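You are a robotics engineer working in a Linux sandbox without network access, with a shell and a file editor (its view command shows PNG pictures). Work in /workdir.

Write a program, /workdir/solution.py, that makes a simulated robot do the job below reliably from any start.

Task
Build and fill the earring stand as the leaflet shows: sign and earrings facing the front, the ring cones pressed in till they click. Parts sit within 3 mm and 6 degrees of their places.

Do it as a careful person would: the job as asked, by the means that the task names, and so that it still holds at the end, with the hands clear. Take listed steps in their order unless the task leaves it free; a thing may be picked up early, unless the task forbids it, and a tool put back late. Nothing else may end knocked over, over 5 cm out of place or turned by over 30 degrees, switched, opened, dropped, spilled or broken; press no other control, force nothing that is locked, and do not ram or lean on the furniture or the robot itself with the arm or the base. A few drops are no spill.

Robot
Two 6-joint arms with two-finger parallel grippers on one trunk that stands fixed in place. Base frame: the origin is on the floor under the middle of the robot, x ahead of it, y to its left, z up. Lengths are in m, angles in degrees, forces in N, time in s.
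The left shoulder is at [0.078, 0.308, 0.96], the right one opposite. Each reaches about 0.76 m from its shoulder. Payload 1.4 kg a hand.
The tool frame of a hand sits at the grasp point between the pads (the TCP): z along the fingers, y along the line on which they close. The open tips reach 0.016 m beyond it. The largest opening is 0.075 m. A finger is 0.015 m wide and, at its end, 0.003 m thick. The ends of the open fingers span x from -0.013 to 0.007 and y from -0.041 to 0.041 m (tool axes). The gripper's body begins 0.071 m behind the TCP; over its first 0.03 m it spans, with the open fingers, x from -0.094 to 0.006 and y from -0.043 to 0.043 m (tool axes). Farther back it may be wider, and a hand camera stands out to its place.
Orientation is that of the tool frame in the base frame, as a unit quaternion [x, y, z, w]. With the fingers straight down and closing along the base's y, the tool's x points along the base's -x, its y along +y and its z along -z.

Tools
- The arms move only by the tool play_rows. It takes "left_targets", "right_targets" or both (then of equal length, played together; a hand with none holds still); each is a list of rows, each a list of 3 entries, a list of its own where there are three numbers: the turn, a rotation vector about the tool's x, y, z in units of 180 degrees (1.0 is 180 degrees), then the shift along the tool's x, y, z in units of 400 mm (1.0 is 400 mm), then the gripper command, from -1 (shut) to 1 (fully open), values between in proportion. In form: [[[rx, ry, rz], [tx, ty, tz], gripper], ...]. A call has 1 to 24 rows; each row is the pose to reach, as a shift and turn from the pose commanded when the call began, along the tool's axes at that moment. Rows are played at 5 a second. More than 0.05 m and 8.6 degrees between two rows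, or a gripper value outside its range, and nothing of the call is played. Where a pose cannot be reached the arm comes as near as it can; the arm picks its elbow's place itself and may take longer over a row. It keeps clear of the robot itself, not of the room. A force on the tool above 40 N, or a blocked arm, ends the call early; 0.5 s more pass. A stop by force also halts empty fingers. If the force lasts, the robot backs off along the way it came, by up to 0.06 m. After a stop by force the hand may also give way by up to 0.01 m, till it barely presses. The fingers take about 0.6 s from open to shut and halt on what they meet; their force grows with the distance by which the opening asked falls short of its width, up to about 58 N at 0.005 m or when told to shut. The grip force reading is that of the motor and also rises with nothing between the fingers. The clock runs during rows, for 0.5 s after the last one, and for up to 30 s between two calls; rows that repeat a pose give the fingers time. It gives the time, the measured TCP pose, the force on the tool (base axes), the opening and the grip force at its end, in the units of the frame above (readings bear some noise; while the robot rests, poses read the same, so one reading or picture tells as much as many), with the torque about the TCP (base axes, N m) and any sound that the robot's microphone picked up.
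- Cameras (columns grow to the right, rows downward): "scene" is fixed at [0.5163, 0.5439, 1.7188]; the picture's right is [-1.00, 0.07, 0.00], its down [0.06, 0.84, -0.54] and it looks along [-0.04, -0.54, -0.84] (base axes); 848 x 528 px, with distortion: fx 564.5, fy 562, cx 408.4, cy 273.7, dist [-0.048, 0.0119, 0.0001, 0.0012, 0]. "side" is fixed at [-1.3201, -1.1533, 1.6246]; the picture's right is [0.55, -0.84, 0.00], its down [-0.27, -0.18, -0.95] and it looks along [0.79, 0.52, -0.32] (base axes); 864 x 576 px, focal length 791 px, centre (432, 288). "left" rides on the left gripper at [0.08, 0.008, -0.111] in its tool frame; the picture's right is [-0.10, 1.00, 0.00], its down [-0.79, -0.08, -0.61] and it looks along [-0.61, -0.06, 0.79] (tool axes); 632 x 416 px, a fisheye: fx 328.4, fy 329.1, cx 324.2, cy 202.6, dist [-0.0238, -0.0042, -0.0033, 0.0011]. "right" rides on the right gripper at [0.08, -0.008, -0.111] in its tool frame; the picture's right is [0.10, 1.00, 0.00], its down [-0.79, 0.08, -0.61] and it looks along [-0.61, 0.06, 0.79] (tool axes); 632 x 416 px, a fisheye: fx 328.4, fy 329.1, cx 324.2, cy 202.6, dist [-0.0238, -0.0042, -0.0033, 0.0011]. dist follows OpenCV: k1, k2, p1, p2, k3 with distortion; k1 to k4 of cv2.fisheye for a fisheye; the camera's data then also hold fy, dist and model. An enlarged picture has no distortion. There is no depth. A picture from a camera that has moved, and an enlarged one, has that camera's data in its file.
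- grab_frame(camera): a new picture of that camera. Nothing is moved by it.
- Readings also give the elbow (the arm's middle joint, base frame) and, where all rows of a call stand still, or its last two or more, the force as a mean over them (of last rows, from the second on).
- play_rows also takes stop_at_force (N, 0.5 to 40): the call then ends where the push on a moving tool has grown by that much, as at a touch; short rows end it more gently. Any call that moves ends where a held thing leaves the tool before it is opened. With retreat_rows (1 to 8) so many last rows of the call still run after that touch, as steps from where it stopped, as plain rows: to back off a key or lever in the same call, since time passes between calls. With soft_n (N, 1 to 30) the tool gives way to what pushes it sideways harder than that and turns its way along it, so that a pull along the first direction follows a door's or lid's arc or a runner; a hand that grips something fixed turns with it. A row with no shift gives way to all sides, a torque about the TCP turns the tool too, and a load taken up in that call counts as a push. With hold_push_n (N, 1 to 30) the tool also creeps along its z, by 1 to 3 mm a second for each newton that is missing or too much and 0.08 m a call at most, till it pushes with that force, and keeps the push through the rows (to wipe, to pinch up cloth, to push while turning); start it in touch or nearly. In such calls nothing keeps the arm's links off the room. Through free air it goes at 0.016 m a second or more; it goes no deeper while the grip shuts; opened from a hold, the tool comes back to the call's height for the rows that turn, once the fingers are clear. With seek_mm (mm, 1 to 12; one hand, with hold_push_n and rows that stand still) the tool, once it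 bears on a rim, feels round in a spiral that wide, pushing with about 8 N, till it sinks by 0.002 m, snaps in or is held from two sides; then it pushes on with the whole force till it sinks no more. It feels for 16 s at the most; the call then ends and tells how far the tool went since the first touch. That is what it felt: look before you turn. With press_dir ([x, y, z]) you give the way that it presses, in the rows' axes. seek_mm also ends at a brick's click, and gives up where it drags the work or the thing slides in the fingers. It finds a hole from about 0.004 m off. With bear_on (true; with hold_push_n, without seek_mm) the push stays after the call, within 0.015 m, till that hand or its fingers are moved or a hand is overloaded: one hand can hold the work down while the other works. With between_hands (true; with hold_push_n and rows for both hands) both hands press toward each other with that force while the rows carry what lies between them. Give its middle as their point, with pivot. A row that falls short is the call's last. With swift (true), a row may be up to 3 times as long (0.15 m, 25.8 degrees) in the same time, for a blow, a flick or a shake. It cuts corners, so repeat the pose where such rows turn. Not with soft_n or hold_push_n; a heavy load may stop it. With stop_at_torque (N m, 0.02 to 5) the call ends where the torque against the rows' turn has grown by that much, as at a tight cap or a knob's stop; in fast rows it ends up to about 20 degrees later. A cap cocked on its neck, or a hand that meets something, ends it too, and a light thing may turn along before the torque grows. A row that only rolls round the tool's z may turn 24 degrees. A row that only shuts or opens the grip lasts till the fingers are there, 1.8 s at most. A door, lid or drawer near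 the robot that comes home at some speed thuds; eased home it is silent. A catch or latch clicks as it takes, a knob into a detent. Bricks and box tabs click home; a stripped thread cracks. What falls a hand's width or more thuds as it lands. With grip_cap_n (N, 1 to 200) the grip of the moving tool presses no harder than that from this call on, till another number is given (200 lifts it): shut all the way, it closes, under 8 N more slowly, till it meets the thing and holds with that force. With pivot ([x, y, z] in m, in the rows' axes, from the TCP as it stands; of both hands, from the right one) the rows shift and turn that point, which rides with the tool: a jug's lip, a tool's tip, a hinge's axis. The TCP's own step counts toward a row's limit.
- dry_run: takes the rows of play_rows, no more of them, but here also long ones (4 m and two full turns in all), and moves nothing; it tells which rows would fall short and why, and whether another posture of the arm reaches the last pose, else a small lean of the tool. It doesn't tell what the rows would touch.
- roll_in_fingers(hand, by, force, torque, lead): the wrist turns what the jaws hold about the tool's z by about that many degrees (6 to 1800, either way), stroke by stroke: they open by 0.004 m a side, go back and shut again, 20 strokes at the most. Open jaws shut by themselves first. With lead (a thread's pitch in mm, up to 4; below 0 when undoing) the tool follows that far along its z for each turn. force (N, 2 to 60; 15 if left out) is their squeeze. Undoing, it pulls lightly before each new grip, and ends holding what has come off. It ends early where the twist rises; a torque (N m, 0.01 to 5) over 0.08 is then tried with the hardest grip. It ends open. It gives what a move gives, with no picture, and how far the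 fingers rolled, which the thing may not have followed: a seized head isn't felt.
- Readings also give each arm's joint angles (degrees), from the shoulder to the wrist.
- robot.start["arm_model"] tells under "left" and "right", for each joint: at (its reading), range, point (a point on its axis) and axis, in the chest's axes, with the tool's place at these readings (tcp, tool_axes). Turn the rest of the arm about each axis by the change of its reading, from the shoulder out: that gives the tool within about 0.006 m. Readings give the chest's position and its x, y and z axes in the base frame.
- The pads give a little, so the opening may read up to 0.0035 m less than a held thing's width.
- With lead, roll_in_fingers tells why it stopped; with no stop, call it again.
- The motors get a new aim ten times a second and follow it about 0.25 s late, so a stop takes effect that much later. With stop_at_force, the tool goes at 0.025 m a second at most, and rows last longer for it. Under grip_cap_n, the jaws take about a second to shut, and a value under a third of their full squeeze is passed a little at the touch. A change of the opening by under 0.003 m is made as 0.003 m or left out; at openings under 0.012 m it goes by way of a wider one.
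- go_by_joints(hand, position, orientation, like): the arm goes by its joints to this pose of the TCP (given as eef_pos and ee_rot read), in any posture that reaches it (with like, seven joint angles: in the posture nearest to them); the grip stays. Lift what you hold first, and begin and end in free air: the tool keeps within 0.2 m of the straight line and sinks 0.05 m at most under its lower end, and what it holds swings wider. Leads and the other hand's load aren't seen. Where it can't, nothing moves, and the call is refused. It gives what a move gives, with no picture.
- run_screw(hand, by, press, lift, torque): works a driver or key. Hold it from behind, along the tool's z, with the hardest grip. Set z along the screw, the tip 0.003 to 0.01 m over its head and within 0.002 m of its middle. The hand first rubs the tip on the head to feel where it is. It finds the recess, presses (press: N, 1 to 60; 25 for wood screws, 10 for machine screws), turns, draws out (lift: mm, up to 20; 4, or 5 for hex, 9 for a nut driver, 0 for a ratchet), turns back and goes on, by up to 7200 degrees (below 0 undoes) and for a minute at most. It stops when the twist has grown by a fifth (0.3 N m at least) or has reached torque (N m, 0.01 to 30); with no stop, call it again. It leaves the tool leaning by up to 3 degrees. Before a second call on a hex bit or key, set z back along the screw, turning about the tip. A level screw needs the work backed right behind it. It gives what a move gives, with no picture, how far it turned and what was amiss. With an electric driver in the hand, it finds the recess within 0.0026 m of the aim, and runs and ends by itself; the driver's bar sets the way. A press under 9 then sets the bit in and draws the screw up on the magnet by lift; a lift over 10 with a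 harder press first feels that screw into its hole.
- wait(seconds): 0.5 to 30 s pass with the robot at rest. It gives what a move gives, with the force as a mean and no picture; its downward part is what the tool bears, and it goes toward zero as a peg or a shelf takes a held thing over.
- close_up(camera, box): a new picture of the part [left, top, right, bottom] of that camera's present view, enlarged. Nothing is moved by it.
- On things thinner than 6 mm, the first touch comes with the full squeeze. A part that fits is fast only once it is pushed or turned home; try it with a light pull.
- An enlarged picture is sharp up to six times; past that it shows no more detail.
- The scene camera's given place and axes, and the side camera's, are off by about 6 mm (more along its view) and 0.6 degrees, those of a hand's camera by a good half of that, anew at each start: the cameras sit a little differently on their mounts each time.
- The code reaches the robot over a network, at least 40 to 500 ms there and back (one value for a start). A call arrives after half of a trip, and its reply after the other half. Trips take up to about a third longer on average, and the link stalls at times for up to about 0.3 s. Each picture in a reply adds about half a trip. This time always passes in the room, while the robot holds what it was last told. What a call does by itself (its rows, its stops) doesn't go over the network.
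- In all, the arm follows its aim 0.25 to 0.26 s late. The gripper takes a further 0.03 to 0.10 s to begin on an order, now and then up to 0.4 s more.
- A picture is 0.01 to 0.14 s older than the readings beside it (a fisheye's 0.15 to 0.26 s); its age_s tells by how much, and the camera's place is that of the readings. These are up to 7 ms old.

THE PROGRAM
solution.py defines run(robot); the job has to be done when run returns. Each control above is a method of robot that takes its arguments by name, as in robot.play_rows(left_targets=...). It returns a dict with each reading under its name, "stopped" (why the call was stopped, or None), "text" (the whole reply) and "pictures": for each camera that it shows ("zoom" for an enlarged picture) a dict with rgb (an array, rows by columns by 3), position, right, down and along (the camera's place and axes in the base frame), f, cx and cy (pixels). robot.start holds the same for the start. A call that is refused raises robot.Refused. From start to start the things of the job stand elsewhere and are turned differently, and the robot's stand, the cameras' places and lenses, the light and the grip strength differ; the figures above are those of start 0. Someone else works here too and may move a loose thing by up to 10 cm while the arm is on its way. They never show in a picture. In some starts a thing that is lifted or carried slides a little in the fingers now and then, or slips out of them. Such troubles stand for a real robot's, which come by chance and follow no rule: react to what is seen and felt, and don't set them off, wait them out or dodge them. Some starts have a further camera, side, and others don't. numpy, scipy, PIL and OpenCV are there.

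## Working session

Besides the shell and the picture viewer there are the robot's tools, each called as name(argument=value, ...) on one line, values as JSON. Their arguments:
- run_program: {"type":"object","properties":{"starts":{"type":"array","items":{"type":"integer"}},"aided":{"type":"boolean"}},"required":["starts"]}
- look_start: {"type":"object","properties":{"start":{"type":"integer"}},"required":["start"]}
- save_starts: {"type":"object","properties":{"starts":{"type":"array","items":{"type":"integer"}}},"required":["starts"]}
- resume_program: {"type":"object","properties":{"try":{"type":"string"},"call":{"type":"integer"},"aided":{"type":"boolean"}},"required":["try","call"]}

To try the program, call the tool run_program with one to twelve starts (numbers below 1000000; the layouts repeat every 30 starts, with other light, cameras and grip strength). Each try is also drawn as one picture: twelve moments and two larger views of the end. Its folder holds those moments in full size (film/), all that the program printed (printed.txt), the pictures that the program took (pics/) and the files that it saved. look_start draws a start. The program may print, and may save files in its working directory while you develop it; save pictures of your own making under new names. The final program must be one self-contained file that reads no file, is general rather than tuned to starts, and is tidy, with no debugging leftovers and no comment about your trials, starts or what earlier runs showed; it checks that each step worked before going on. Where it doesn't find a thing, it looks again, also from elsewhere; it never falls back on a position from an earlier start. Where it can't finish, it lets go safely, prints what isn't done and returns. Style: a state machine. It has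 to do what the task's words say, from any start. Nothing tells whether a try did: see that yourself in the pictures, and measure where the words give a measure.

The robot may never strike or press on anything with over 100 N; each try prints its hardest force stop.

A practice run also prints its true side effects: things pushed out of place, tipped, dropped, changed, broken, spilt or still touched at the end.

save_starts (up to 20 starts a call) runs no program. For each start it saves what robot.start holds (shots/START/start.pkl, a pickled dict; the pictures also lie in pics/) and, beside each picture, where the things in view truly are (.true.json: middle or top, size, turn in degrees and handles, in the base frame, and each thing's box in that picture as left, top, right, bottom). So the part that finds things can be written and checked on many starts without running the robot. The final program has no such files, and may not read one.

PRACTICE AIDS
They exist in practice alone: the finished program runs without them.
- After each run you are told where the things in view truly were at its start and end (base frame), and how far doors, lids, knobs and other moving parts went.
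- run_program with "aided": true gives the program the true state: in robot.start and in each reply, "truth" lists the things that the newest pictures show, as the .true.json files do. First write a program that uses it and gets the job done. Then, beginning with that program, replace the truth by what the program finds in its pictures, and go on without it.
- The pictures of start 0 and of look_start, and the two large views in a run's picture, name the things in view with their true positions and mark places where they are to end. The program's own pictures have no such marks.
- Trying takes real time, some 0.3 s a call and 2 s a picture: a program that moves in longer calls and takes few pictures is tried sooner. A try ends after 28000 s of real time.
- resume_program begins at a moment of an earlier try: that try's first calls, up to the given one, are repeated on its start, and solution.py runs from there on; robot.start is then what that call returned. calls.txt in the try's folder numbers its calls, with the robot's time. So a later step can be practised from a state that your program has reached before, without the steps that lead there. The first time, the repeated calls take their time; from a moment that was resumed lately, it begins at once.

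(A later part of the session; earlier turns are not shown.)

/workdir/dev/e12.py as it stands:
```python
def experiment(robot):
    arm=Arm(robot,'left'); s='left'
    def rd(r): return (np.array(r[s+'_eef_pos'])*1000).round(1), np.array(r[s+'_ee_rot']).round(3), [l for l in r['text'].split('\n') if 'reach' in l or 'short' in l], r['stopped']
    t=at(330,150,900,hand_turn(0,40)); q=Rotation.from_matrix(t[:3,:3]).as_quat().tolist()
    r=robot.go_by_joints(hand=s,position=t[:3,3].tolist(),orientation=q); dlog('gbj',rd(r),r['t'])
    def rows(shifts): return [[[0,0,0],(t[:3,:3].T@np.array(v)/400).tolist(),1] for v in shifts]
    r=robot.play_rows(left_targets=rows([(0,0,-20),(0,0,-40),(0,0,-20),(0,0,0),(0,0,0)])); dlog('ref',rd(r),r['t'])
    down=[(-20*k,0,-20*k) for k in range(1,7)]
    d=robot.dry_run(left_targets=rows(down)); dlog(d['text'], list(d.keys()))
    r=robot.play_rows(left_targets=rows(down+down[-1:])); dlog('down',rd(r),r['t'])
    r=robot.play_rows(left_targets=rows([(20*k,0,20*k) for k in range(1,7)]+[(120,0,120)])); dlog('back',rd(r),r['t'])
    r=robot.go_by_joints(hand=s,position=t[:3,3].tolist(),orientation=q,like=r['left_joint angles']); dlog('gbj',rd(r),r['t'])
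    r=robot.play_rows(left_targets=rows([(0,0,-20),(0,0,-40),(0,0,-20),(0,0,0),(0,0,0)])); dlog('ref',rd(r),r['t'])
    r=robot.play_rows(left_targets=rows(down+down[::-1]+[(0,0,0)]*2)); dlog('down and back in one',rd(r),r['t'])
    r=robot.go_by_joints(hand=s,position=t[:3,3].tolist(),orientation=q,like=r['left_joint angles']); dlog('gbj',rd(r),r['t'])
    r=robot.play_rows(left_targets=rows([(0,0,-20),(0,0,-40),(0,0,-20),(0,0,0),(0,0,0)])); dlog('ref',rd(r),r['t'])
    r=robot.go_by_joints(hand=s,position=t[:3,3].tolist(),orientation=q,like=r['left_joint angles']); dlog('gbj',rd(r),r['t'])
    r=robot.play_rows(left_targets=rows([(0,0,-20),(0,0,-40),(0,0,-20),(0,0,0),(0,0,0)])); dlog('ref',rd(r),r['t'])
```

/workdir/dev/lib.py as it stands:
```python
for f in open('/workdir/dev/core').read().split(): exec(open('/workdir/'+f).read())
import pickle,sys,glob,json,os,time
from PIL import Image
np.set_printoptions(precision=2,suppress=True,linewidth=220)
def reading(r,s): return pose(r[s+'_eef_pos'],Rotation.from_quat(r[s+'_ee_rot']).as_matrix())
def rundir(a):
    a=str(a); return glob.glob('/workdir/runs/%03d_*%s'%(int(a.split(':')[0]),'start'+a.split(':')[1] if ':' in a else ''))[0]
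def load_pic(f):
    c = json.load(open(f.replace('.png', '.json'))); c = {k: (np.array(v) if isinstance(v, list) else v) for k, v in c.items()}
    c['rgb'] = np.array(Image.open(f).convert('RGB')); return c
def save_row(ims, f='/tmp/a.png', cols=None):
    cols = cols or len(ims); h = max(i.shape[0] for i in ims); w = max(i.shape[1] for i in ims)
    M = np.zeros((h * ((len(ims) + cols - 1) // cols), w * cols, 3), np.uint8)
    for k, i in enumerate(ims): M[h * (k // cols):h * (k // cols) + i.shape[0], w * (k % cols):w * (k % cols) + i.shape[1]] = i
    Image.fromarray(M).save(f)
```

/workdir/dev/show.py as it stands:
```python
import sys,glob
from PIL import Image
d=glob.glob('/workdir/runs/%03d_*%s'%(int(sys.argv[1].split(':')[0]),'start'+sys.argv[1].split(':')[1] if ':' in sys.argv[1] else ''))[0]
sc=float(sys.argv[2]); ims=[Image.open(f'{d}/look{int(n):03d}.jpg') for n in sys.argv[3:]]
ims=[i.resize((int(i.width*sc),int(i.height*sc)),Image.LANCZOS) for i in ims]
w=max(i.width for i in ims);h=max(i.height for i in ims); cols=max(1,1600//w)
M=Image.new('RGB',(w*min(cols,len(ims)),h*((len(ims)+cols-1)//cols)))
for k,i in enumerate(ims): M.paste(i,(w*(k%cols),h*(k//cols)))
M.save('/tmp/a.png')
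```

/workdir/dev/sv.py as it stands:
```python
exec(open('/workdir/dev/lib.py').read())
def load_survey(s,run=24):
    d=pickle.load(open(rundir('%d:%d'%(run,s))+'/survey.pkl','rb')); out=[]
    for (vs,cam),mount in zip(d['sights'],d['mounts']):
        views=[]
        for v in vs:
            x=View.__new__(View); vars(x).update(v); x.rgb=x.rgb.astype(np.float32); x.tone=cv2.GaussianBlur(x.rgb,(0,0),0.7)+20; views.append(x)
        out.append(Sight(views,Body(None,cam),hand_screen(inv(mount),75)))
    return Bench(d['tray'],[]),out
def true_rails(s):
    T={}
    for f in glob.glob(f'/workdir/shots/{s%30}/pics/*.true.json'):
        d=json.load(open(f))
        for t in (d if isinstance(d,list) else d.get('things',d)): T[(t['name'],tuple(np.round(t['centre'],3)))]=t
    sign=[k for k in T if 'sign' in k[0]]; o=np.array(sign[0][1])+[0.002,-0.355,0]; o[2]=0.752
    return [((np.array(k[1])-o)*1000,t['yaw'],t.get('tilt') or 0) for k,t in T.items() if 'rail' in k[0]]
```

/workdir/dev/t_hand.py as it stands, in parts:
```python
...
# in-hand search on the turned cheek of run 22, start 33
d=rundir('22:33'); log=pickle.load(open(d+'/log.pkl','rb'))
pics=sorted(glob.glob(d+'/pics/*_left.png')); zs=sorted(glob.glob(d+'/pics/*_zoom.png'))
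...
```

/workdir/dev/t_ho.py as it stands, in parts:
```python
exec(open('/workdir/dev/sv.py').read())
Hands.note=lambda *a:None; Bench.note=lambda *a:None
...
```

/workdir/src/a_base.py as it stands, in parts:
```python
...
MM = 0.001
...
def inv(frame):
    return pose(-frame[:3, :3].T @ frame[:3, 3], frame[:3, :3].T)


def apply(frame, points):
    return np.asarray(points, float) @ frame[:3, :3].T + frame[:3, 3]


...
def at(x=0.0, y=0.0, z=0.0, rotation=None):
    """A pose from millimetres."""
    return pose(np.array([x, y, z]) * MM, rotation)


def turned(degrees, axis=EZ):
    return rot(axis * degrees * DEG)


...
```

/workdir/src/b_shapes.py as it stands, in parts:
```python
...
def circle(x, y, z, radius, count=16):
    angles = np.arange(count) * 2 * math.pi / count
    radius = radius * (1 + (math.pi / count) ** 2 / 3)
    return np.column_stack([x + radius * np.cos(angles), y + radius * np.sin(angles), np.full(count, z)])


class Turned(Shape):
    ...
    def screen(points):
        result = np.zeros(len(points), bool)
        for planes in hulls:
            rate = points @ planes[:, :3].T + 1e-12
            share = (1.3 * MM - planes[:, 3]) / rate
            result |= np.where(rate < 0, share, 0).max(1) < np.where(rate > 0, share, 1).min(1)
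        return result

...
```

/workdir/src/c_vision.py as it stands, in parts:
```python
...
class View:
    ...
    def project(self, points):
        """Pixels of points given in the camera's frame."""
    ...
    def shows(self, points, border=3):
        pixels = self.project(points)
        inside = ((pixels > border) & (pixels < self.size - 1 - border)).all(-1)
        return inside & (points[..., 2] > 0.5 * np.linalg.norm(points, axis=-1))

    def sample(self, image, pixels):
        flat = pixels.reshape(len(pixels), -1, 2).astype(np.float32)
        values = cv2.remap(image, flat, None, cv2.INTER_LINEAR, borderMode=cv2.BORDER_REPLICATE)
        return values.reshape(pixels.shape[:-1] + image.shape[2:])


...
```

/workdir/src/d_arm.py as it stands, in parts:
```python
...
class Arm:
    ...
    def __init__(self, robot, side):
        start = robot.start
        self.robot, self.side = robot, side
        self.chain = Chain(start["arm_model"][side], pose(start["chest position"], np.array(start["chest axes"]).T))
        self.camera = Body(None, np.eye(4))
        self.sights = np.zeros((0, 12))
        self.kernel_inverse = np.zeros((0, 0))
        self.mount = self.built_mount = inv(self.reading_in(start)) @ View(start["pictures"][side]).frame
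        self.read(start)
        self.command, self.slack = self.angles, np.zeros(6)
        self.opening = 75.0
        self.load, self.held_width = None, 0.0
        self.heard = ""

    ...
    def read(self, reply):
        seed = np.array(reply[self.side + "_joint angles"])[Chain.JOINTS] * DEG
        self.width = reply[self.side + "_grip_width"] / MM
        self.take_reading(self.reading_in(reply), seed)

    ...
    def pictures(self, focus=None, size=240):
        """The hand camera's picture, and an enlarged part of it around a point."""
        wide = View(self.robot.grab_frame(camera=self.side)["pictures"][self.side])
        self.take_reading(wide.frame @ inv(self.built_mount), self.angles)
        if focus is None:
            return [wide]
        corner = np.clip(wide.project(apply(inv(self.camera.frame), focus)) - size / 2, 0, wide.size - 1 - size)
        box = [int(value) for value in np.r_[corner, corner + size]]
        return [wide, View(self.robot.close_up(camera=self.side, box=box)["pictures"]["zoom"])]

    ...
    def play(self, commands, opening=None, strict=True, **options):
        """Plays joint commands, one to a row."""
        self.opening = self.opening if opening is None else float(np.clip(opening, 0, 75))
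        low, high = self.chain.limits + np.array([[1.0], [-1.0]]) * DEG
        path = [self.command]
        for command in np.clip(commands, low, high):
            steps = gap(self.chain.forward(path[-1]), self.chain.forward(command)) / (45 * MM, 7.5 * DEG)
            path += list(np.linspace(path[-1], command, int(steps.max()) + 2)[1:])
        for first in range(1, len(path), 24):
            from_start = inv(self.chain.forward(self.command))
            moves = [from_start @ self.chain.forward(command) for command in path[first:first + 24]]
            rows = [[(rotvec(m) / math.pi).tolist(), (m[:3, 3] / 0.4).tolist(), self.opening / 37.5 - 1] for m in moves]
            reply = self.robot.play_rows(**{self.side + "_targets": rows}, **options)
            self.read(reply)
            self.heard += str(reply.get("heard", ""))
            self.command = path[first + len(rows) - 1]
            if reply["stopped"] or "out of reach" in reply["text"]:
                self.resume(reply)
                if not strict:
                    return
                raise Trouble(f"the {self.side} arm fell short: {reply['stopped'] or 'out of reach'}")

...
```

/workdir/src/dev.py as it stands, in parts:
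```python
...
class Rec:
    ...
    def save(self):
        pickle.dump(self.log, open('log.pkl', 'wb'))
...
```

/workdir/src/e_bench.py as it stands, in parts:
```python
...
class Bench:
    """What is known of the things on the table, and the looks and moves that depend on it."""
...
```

```bash
cd /workdir; for s in 40 48 51 59 50; do echo "=== $s"; grep -v -E '~cand|~review' runs/025_start$s/log.txt | tail -n +7 | cut -c1-150; done
```

```text
=== 40
[19]       ~found rail 84.62 [ 399. -168.  763.] [ 0. -0.  1.] 
[19]       ~found rail 69.90 [364.  62. 763.] [-0. -1.  0.] 
[19]       ~found rail 16.52 [345.  67. 771.] [-1. -3.  0.] 
=== 48
[18]       ~found rail 117.30 [ 297. -117.  762.] [ -1.  -0. 174.] 
[18]       ~found rail 104.58 [319. 207. 762.] [ 0. -0. -1.] 
[18]       ~found rail 31.52 [ 232. -389.  762.] [-122.   -6.  125.] 
[18]    ===== plan rail right [ 0.98 -0.17 -0.  ] [380.   0. 939.] [-12. -70.  11.]
[22]      look007 r 0.67/494 cam 3.4 0.3 rail 0.61/185 moved 27.5 10.0 0.8s
[22]    TROUBLE the rail has moved [0. 0. 0.] [0. 0. 0.]
[22]    ===== plan rail right [ 0.98  0.17 -0.  ] [380.   0. 939.] [-12.  70.  11.]
[27]      look008 r 0.49/407 cam 2.7 0.6 rail 0.26/209 moved 23.4 9.2 0.6s
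[27]    TROUBLE the rail is not where it was [0. 0. 0.] [0. 0. 0.]
[31]      look009 r 0.73/716 cam 0.4 0.1  0.1s
[33]      look010 r 0.72/581 cam 0.4 0.1  0.1s
[36]      look011 l 0.73/840 cam 1.3 0.2  0.2s
[38]      look012 l 0.76/690 cam 0.7 0.2  0.1s
[38]       ~found rail 21.75 [ 230. -310.  753.] [  -1. -178.    2.] 
=== 51
[17]       ~found rail 133.45 [370.  -5. 763.] [ 0. -0. -0.] 
[17]       ~found rail 105.26 [366. 260. 762.] [-0. -0. -0.] 
[17]       ~found rail 64.18 [ 398. -432.  747.] [ 66.  72. -65.] 
[17]    ===== plan rail right [ 0.98  0.17 -0.  ] [376.2   0.  939.7] [-12. -70.  11.]
[21]      look007 r 0.71/722 cam 5.5 0.7 rail 0.75/401 moved 0.8 1.4 0.6s
[24]      look008 r 0.71/621 cam 1.5 0.2 rail 0.74/407 moved 0.3 1.0 0.4s
[24]    hover [ 1.7 -0.4  0.8] [ 0.8  0.2 -0. ]
[26]    grip 21.1 [-0.1 -1.   0.8] [ 0.4 -0.4  0. ]
[29]      look009 r 0.69/266 cam 1.5 0.1 rail 0.81/76 moved 1.1 1.1 0.3s
[31]    ===== take [ 0.   -0.64 -0.77] [369.6 -69.4 954.1] [ 0. 20. 21.]
[35]      look010 l 0.77/960 cam 1.8 0.7 tray 0.89/259 moved 2.6 1.8 0.3s
[35]       ~side rail -57.56 [374.   1. 940.] [-2. 21.  1.] 
[38]      look011 l 0.75/888 cam 2.1 0.3 tray 0.87/264 moved 1.2 0.2 0.3s
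[38]    hover [-1.5 -3.1 -2.6] [ 0.6  0.5 -0.2]
[41]      look012 l 0.75/887 cam 0.9 0.1 tray 0.87/255 moved 0.3 0.1 0.2s
[41]    hover [0.7 0.4 0.6] [0.1 0.2 0.2]
[43]    grip 15.2 [-1.   2.4 -0.2] [-0.7 -0.1 -0. ]
[49]      look013 l 0.74/803 cam 2.0 0.4 rail 0.85/222 moved 2.0 0.2 0.2s
[51]      look014 l 0.74/342 cam 8.4 0.8 rail 0.82/73 moved 0.2 0.0 0.1s
[53]      look015 l 0.77/297 cam 2.8 0.3 rail 0.84/73 moved 0.2 0.1 0.1s
[53]    hover [-1.4 -0.3  3.1] [ 0.2 -0.1 -0.2]
[60]      look016 l 0.77/627 cam 1.6 0.1 rail 0.83/282 moved 1.7 0.3 0.2s
=== 59
[18]       ~found rail 117.71 [377.   4. 761.] [-0. -1.  0.] 
[18]       ~found rail 94.49 [370. 269. 761.] [ 0. -0.  0.] 
[18]       ~found rail 40.27 [ 438. -421.  745.] [-71.  66.  73.] 
[18]    ===== plan rail right [ 0.98 -0.17 -0.  ] [380.   0. 939.] [-12. -70.  11.]
[22]      look007 r 0.63/897 cam 3.9 0.5 rail 0.74/148 moved 0.7 0.5 0.6s
[22]    TROUBLE the rail lies otherwise than it did [0. 0. 0.] [0. 0. 0.]
[22]    ===== plan rail right [ 0.98  0.17 -0.  ] [376.2   0.  939.7] [-12. -70.  11.]
[25]      look008 r 0.58/727 cam 4.7 0.4 rail 0.55/206 moved 2.2 2.5 0.7s
[28]      look009 r 0.38/791 cam 2.1 0.9 rail 0.15/407 moved 6.1 3.9 0.9s
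[28]    TROUBLE the rail is not where it was [0. 0. 0.] [0. 0. 0.]
[32]      look010 r 0.68/830 cam 1.7 0.4  0.2s
[34]      look011 r 0.66/568 cam 0.8 0.1  0.1s
[37]      look012 l 0.70/846 cam 0.7 0.1  0.1s
[39]      look013 l 0.73/680 cam 0.7 0.2  0.2s
[39]       ~found rail 30.97 [319.   3. 767.] [ -1. 175.   3.] 
=== 50
[19]       ~found rail 95.43 [ 358. -153.  761.] [ -1.   0. 152.] 
[19]       ~found rail 83.00 [374. 163. 761.] [-0. -0. -0.] 
[19]       ~found rail 48.32 [ 434. -505.  761.] [ 6. -2.  8.] 
[19]    ===== park2 rail right [ 0.   -0.34 -0.94] [ 386.1 -303.1  751.1] [ 0.  0. 21.]
[23]      look007 r 0.78/701 cam 4.9 0.4 rail 0.84/306 moved 0.6 1.0 0.2s
[26]      look008 r 0.79/757 cam 2.3 0.2 rail 0.83/373 moved 0.2 0.4 0.2s
[26]    hover [2.7 0.5 5. ] [-0.1 -0.5  0.1]
[29]      look009 r 0.56/854 cam 0.7 0.2 rail 0.59/493 moved 1.1 0.8 0.6s
[29]    TROUBLE the rail lies otherwise than it did [0. 0. 0.] [0. 0. 0.]
[29]    ===== park2 rail right [ 0.   -0.34 -0.94] [ 386.1 -303.1  751.1] [ 0.  0. 21.]
[32]      look010 r 0.76/745 cam 1.4 0.3 rail 0.75/384 moved 1.2 0.8 0.2s
[35]      look011 r 0.78/820 cam 1.5 0.3 rail 0.78/492 moved 3.6 2.2 0.2s
[35]    hover [-2.  -2.6 -4.2] [-2.3  0.4 -0.1]
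[38]      look012 r 0.79/748 cam 1.0 0.2 rail 0.82/384 moved 2.1 0.9 0.2s
[38]    hover [ 0.6 -0.  -1.8] [-0.3 -0.9 -0.5]
[40]    grip 15.2 [-0.6 -1.4  0.6] [-0.  -0.2 -0. ]
[43]      look013 r 0.79/651 cam 1.5 0.2 rail 0.81/327 moved 1.7 0.2 0.2s
[45]      look014 r 0.73/459 cam 3.3 0.3 rail 0.82/109 moved 2.1 0.2 0.1s
[47]      look015 r 0.75/414 cam 1.8 0.1 rail 0.82/109 moved 0.2 0.0 0.1s
[47]    hover [-1.3 -0.3 -0. ] [ 0.2 -0.1  0.2]
[54]      look016 r 0.77/813 cam 0.5 0.2 rail 0.83/379 moved 0.7 0.3 0.2s
```

View /workdir/runs/025_start51/film.png

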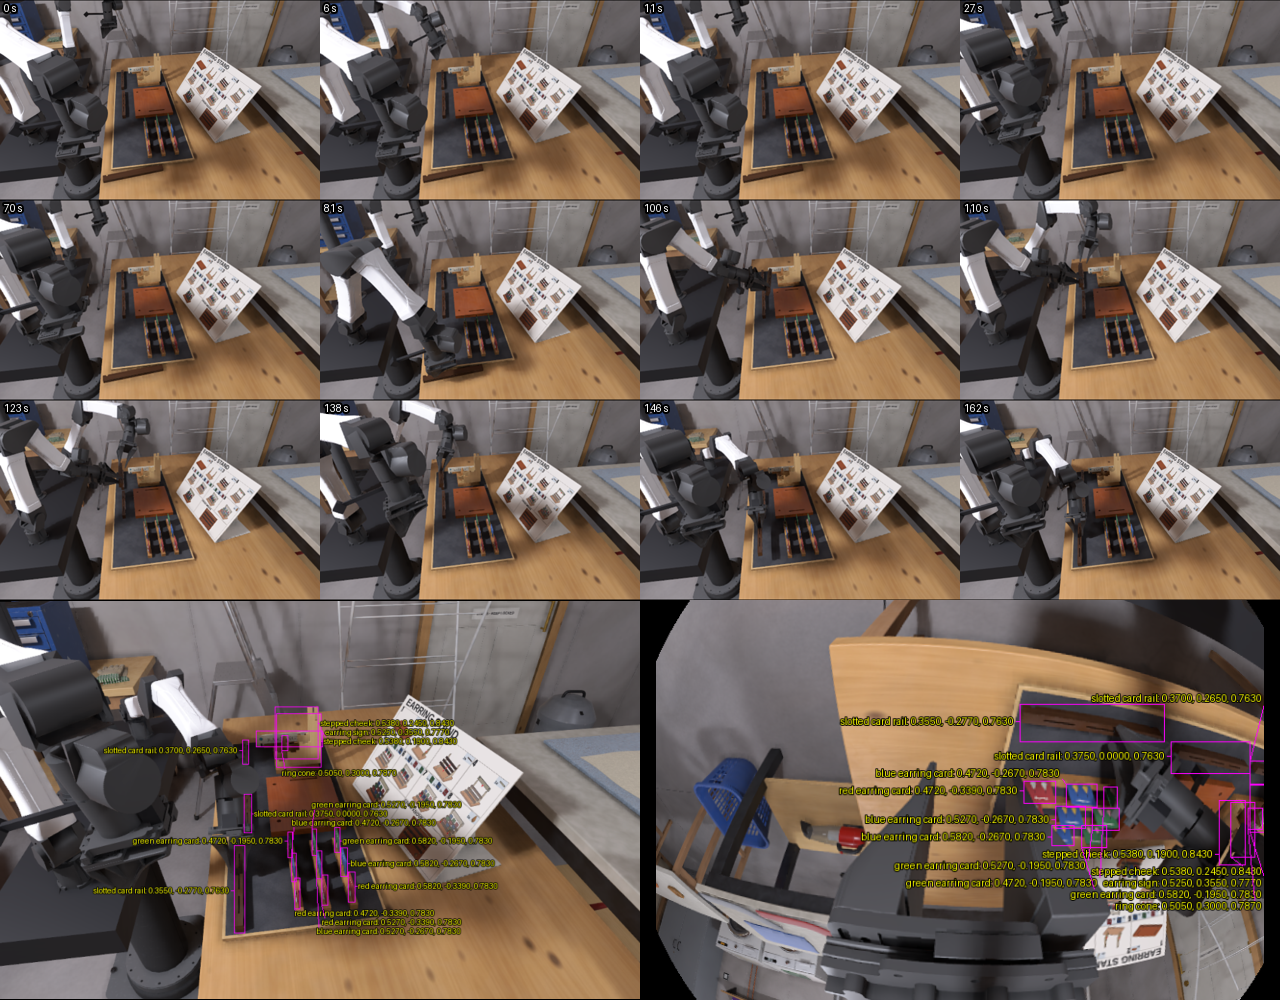

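```bash
cd /workdir; python3 - <<'EOF'
from PIL import Image
L=[('40',5),('40',6),('48',4),('48',3),('59',11),('59',7)]
ims=[Image.open(f'runs/025_start{s}/look{n:03d}.jpg').crop((0,0,632,416)) for s,n in L]
M=Image.new('RGB',(1264,416*3))
for k,i in enumerate(ims): M.paste(i,(632*(k%2),416*(k//2)))
M.save('/tmp/a.png')
EOF
python3 dev/show.py 25:50 0.8 8 9; cp /tmp/a.png /tmp/b.png; python3 - <<'EOF'
from PIL import Image
L=[('40',5),('40',6),('48',4),('48',3),('59',11),('59',7)]
ims=[Image.open(f'/workdir/runs/025_start{s}/look{n:03d}.jpg').crop((0,0,632,416)) for s,n in L]
M=Image.new('RGB',(1264,416*3))
for k,i in enumerate(ims): M.paste(i,(632*(k%2),416*(k//2)))
M.save('/tmp/a.png')
EOF
```

```text
(no output)
```

View /tmp/a.png

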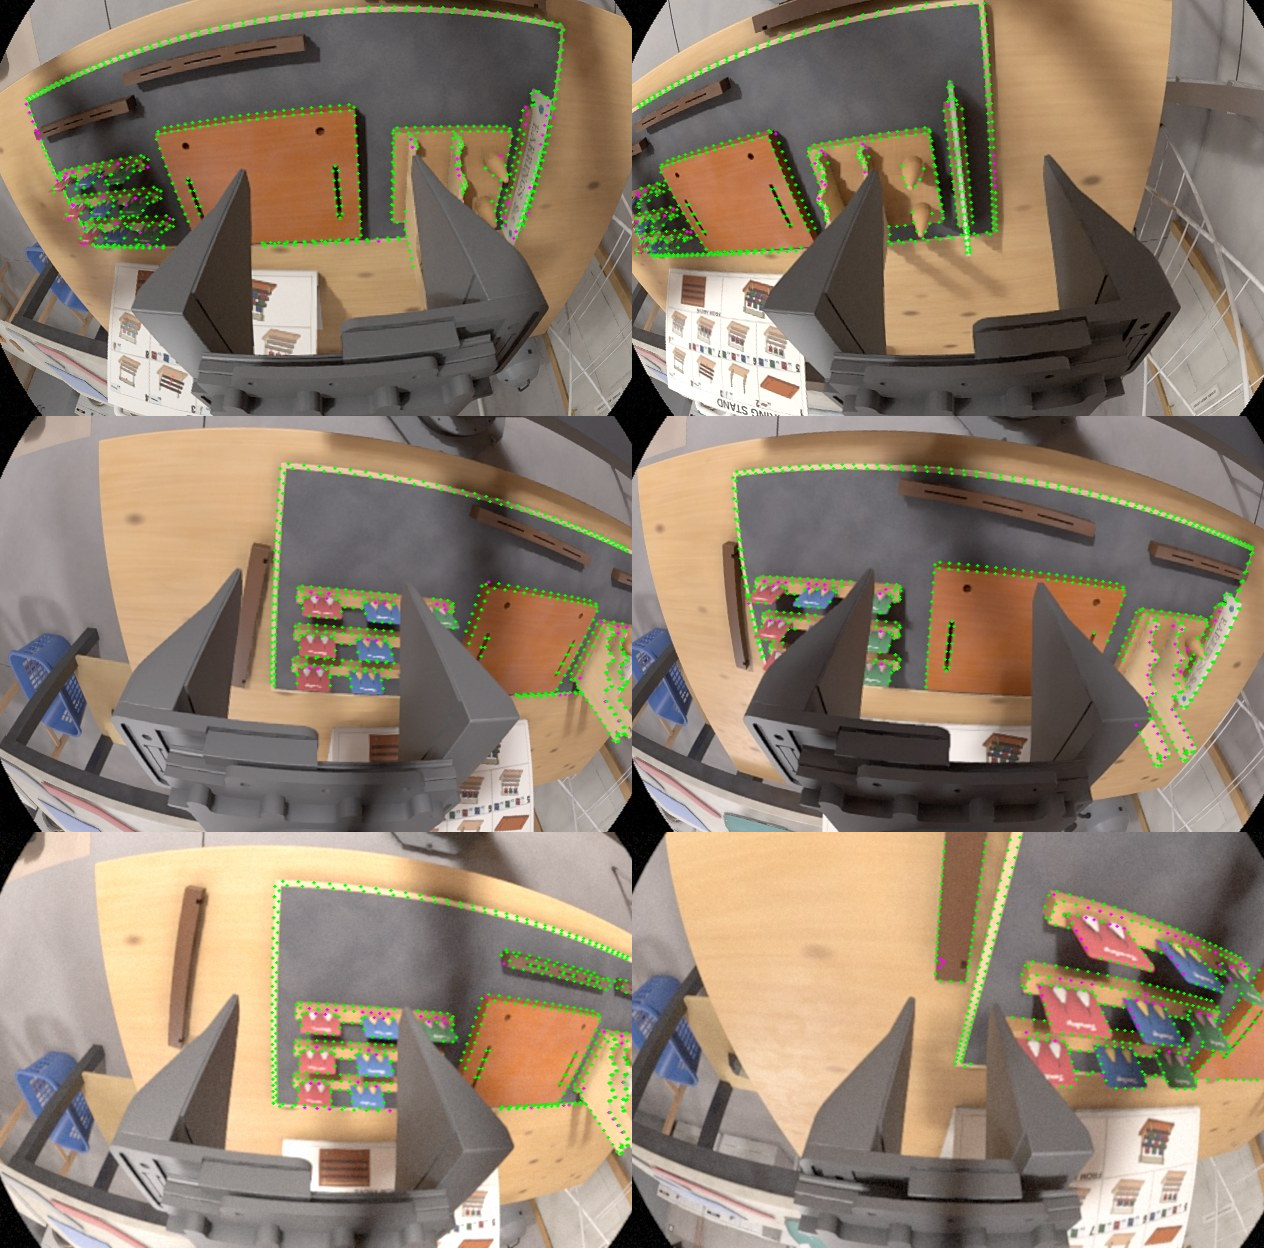

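View /tmp/b.png

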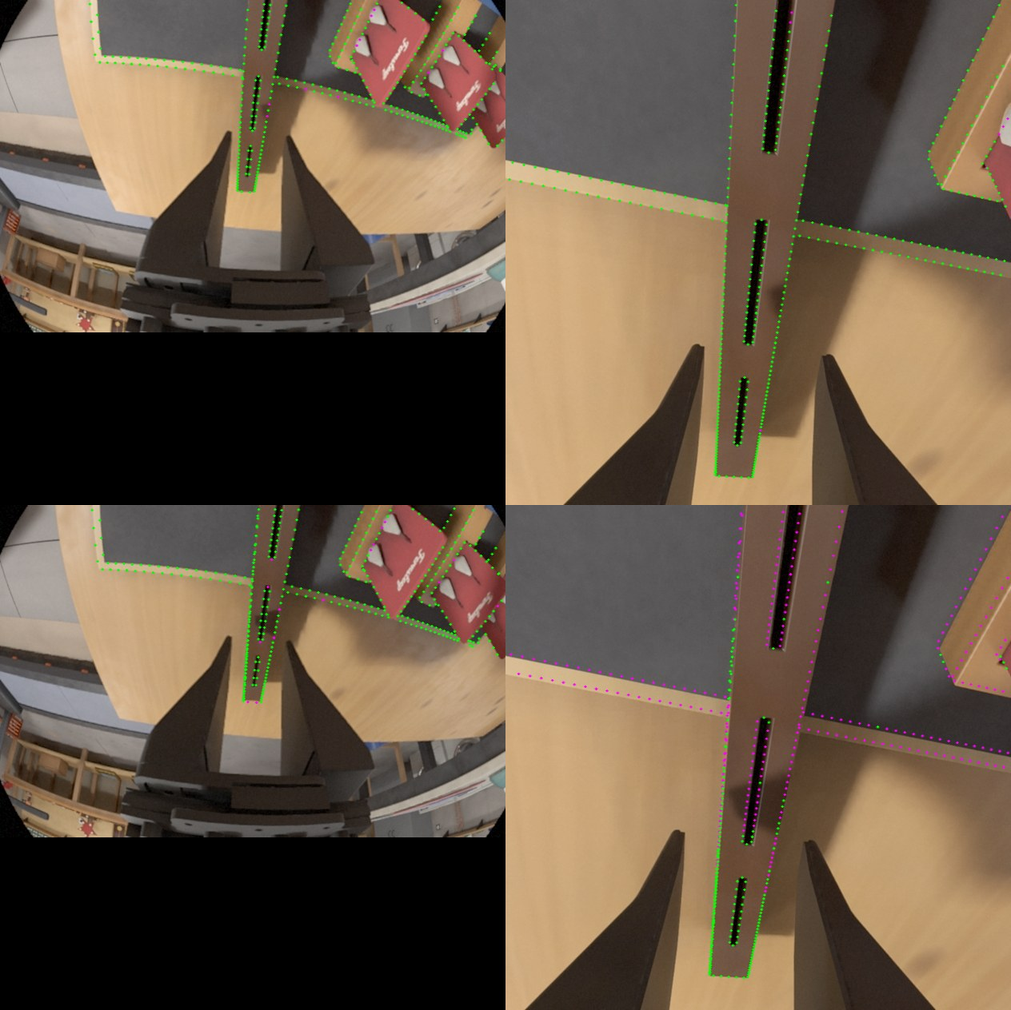

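```bash
cd /workdir; cat > /tmp/t1.py <<'EOF'
exec(open('/workdir/dev/sv.py').read())
log=pickle.load(open(rundir('25:50')+'/log.pkl','rb'))
for i in range(24,30):
    n,k,r=log[i]
    print(i,n,r.get('t'),[(c,(np.array(p['position'])*1000).round(1),p.get('age_s')) for c,p in r['pictures'].items()])
log=pickle.load(open(rundir('25:40')+'/log.pkl','rb'))
print([r['left_joint angles'] for n,k,r in log[-6:] if n=='play_rows'])
# how often do wide and zoom poses differ
d=[]
for rr in glob.glob('/workdir/runs/02[235]_*'):
    log=pickle.load(open(rr+'/log.pkl','rb'))
    for a,b in zip(log,log[1:]):
        if a[0]=='grab_frame' and b[0]=='close_up':
            pa=list(a[2]['pictures'].values())[0]; pb=b[2]['pictures']['zoom']; d.append(np.linalg.norm(np.array(pa['position'])-pb['position'])*1000)
print(len(d),np.percentile(d,[50,90,97,99,100]))
Bench.note=lambda *a:None
import matplotlib; matplotlib.use('Agg'); import matplotlib.pyplot as plt
fig,ax=plt.subplots(1,2,figsize=(14,7)); rng=np.random.default_rng(0)
for s in (40,48,51,59,45,50,53,55,37,34,39,31):
    b,S=load_survey(s); T=true_rails(s)
    def box(x0,x1,y0,y1,z): return np.column_stack([rng.uniform(x0,x1,150),rng.uniform(y0,y1,150),np.full(150,z)])*MM
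    for sg in S:
        v=sg.views[0]; toc=inv(sg.camera.frame)@b.tray.frame
        def samp(p):
            q=apply(toc,p); ok=v.shows(q)&~sg.screen(q)
            return np.log(v.sample(v.tone,v.project(q[ok]))-10) if ok.sum()>3 else np.zeros((0,3))
        felt=samp(box(-195,-100,-390,390,0)); ref=np.median(felt,0)
        sets={'k':felt,'y':samp(np.r_[box(-200,100,-560,-450,-12),box(-200,100,420,540,-12)]),'r':samp(box(-60,60,-80,80,19)),'c':samp(box(-330,-260,-500,500,-12)),'g':samp(box(-55,65,200,235,15))}
        P=[]
        for c,yaw,tilt in T:
            if tilt<1: P.append(apply(at(*c,turned(yaw+90)),np.r_[box(3.5,6,-105,105,11)[:20],box(-6,-3.5,-105,105,11)[:20]]))
            if tilt>80: P.append(apply(at(*c,turned(yaw+90)),box(-6,6,-85,85,8)[:40]))
        sets['b']=samp(np.concatenate(P))
        for c,x in sets.items():
            x=x-ref; ax[0].plot(x[:,0]-x[:,1],x[:,2]-x[:,1],c+'.',ms=1); ax[1].plot(x[:,0]-x[:,2],x.mean(1),c+'.',ms=1)
ax[0].grid(); ax[1].grid(); plt.tight_layout(); plt.savefig('/tmp/a.png',dpi=90)
EOF
python3 /tmp/t1.py
```

```text
24 play_rows 73.3 []
25 grab_frame None [('right', array([ 400.7, -406.3,  896. ]), 0.183)]
26 close_up None [('zoom', array([ 400.7, -406.3,  895.9]), 0.168)]
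27 play_rows 78.6 []
28 grab_frame None [('right', array([ 397.7, -407.5,  889.7]), 0.177)]
29 close_up None [('zoom', array([ 397.6, -407.6,  889.8]), 0.169)]
[[-41.5, -7.7, 0.0, 102.2, 77.9, 86.1, -44.5], [15.0, 24.3, 0.0, 70.2, 85.8, 90.6, 11.3], [-20.7, 28.8, 0.0, 63.8, 86.1, 95.6, -24.2]]
1028 [0.   0.24 0.63 1.   1.6 ]Traceback (most recent call last):
  File "/tmp/t1.py", line 17, in <module>
    import matplotlib; matplotlib.use('Agg'); import matplotlib.pyplot as plt
    ^^^^^^^^^^^^^^^^^
ModuleNotFoundError: No module named 'matplotlib'
```

```bash
cd /workdir; cat > dev/t_col.py <<'EOF'
exec(open('/workdir/dev/sv.py').read())
Bench.note=lambda *a:None
im=np.full((700,1400,3),255,np.uint8); rng=np.random.default_rng(0)
C=dict(k=(0,0,0),y=(220,180,0),r=(255,0,0),c=(0,200,200),g=(0,160,0),b=(0,0,255))
for k in range(-10,20):
    for o in (0,700):
        cv2.line(im,(o+200+k*35,0),(o+200+k*35,700),(200,200,200) if k else (0,0,0)); cv2.line(im,(o,250+k*35),(o+700,250+k*35),(200,200,200) if k else (0,0,0))
for s in (40,48,51,59,45,50,53,55,37,34,39,31):
    b,S=load_survey(s); T=true_rails(s)
    def box(x0,x1,y0,y1,z): return np.column_stack([rng.uniform(x0,x1,150),rng.uniform(y0,y1,150),np.full(150,z)])*MM
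    for sg in S:
        v=sg.views[0]; toc=inv(sg.camera.frame)@b.tray.frame
        def samp(p):
            q=apply(toc,p); ok=v.shows(q)&~sg.screen(q)
            return np.log(v.sample(v.tone,v.project(q[ok]))-10) if ok.sum()>3 else np.zeros((0,3))
        felt=samp(box(-195,-100,-390,390,0)); ref=np.median(felt,0)
        sets={'k':felt,'y':samp(np.r_[box(-200,100,-560,-450,-12),box(-200,100,420,540,-12)]),'r':samp(box(-60,60,-80,80,19)),'c':samp(box(-330,-260,-500,500,-12)),'g':samp(box(-55,65,200,235,15))}
        P=[]
        for c,yaw,tilt in T:
            if tilt<1: P.append(apply(at(*c,turned(yaw+90)),np.r_[box(3.5,6,-105,105,11)[:20],box(-6,-3.5,-105,105,11)[:20]]))
            if tilt>80: P.append(apply(at(*c,turned(yaw+90)),box(-6,6,-85,85,8)[:40]))
        sets['b']=samp(np.concatenate(P))
        for c,x in sets.items():
            for p in x-ref:
                cv2.circle(im,(int(200+350*(p[0]-p[1])),int(250-350*(p[2]-p[1]))),0,C[c]); cv2.circle(im,(int(900+350*(p[0]-p[2])),int(250-175*p.mean())),0,C[c])
Image.fromarray(im).save('/tmp/a.png')
EOF
python3 dev/t_col.py
```

```text
(no output)
```

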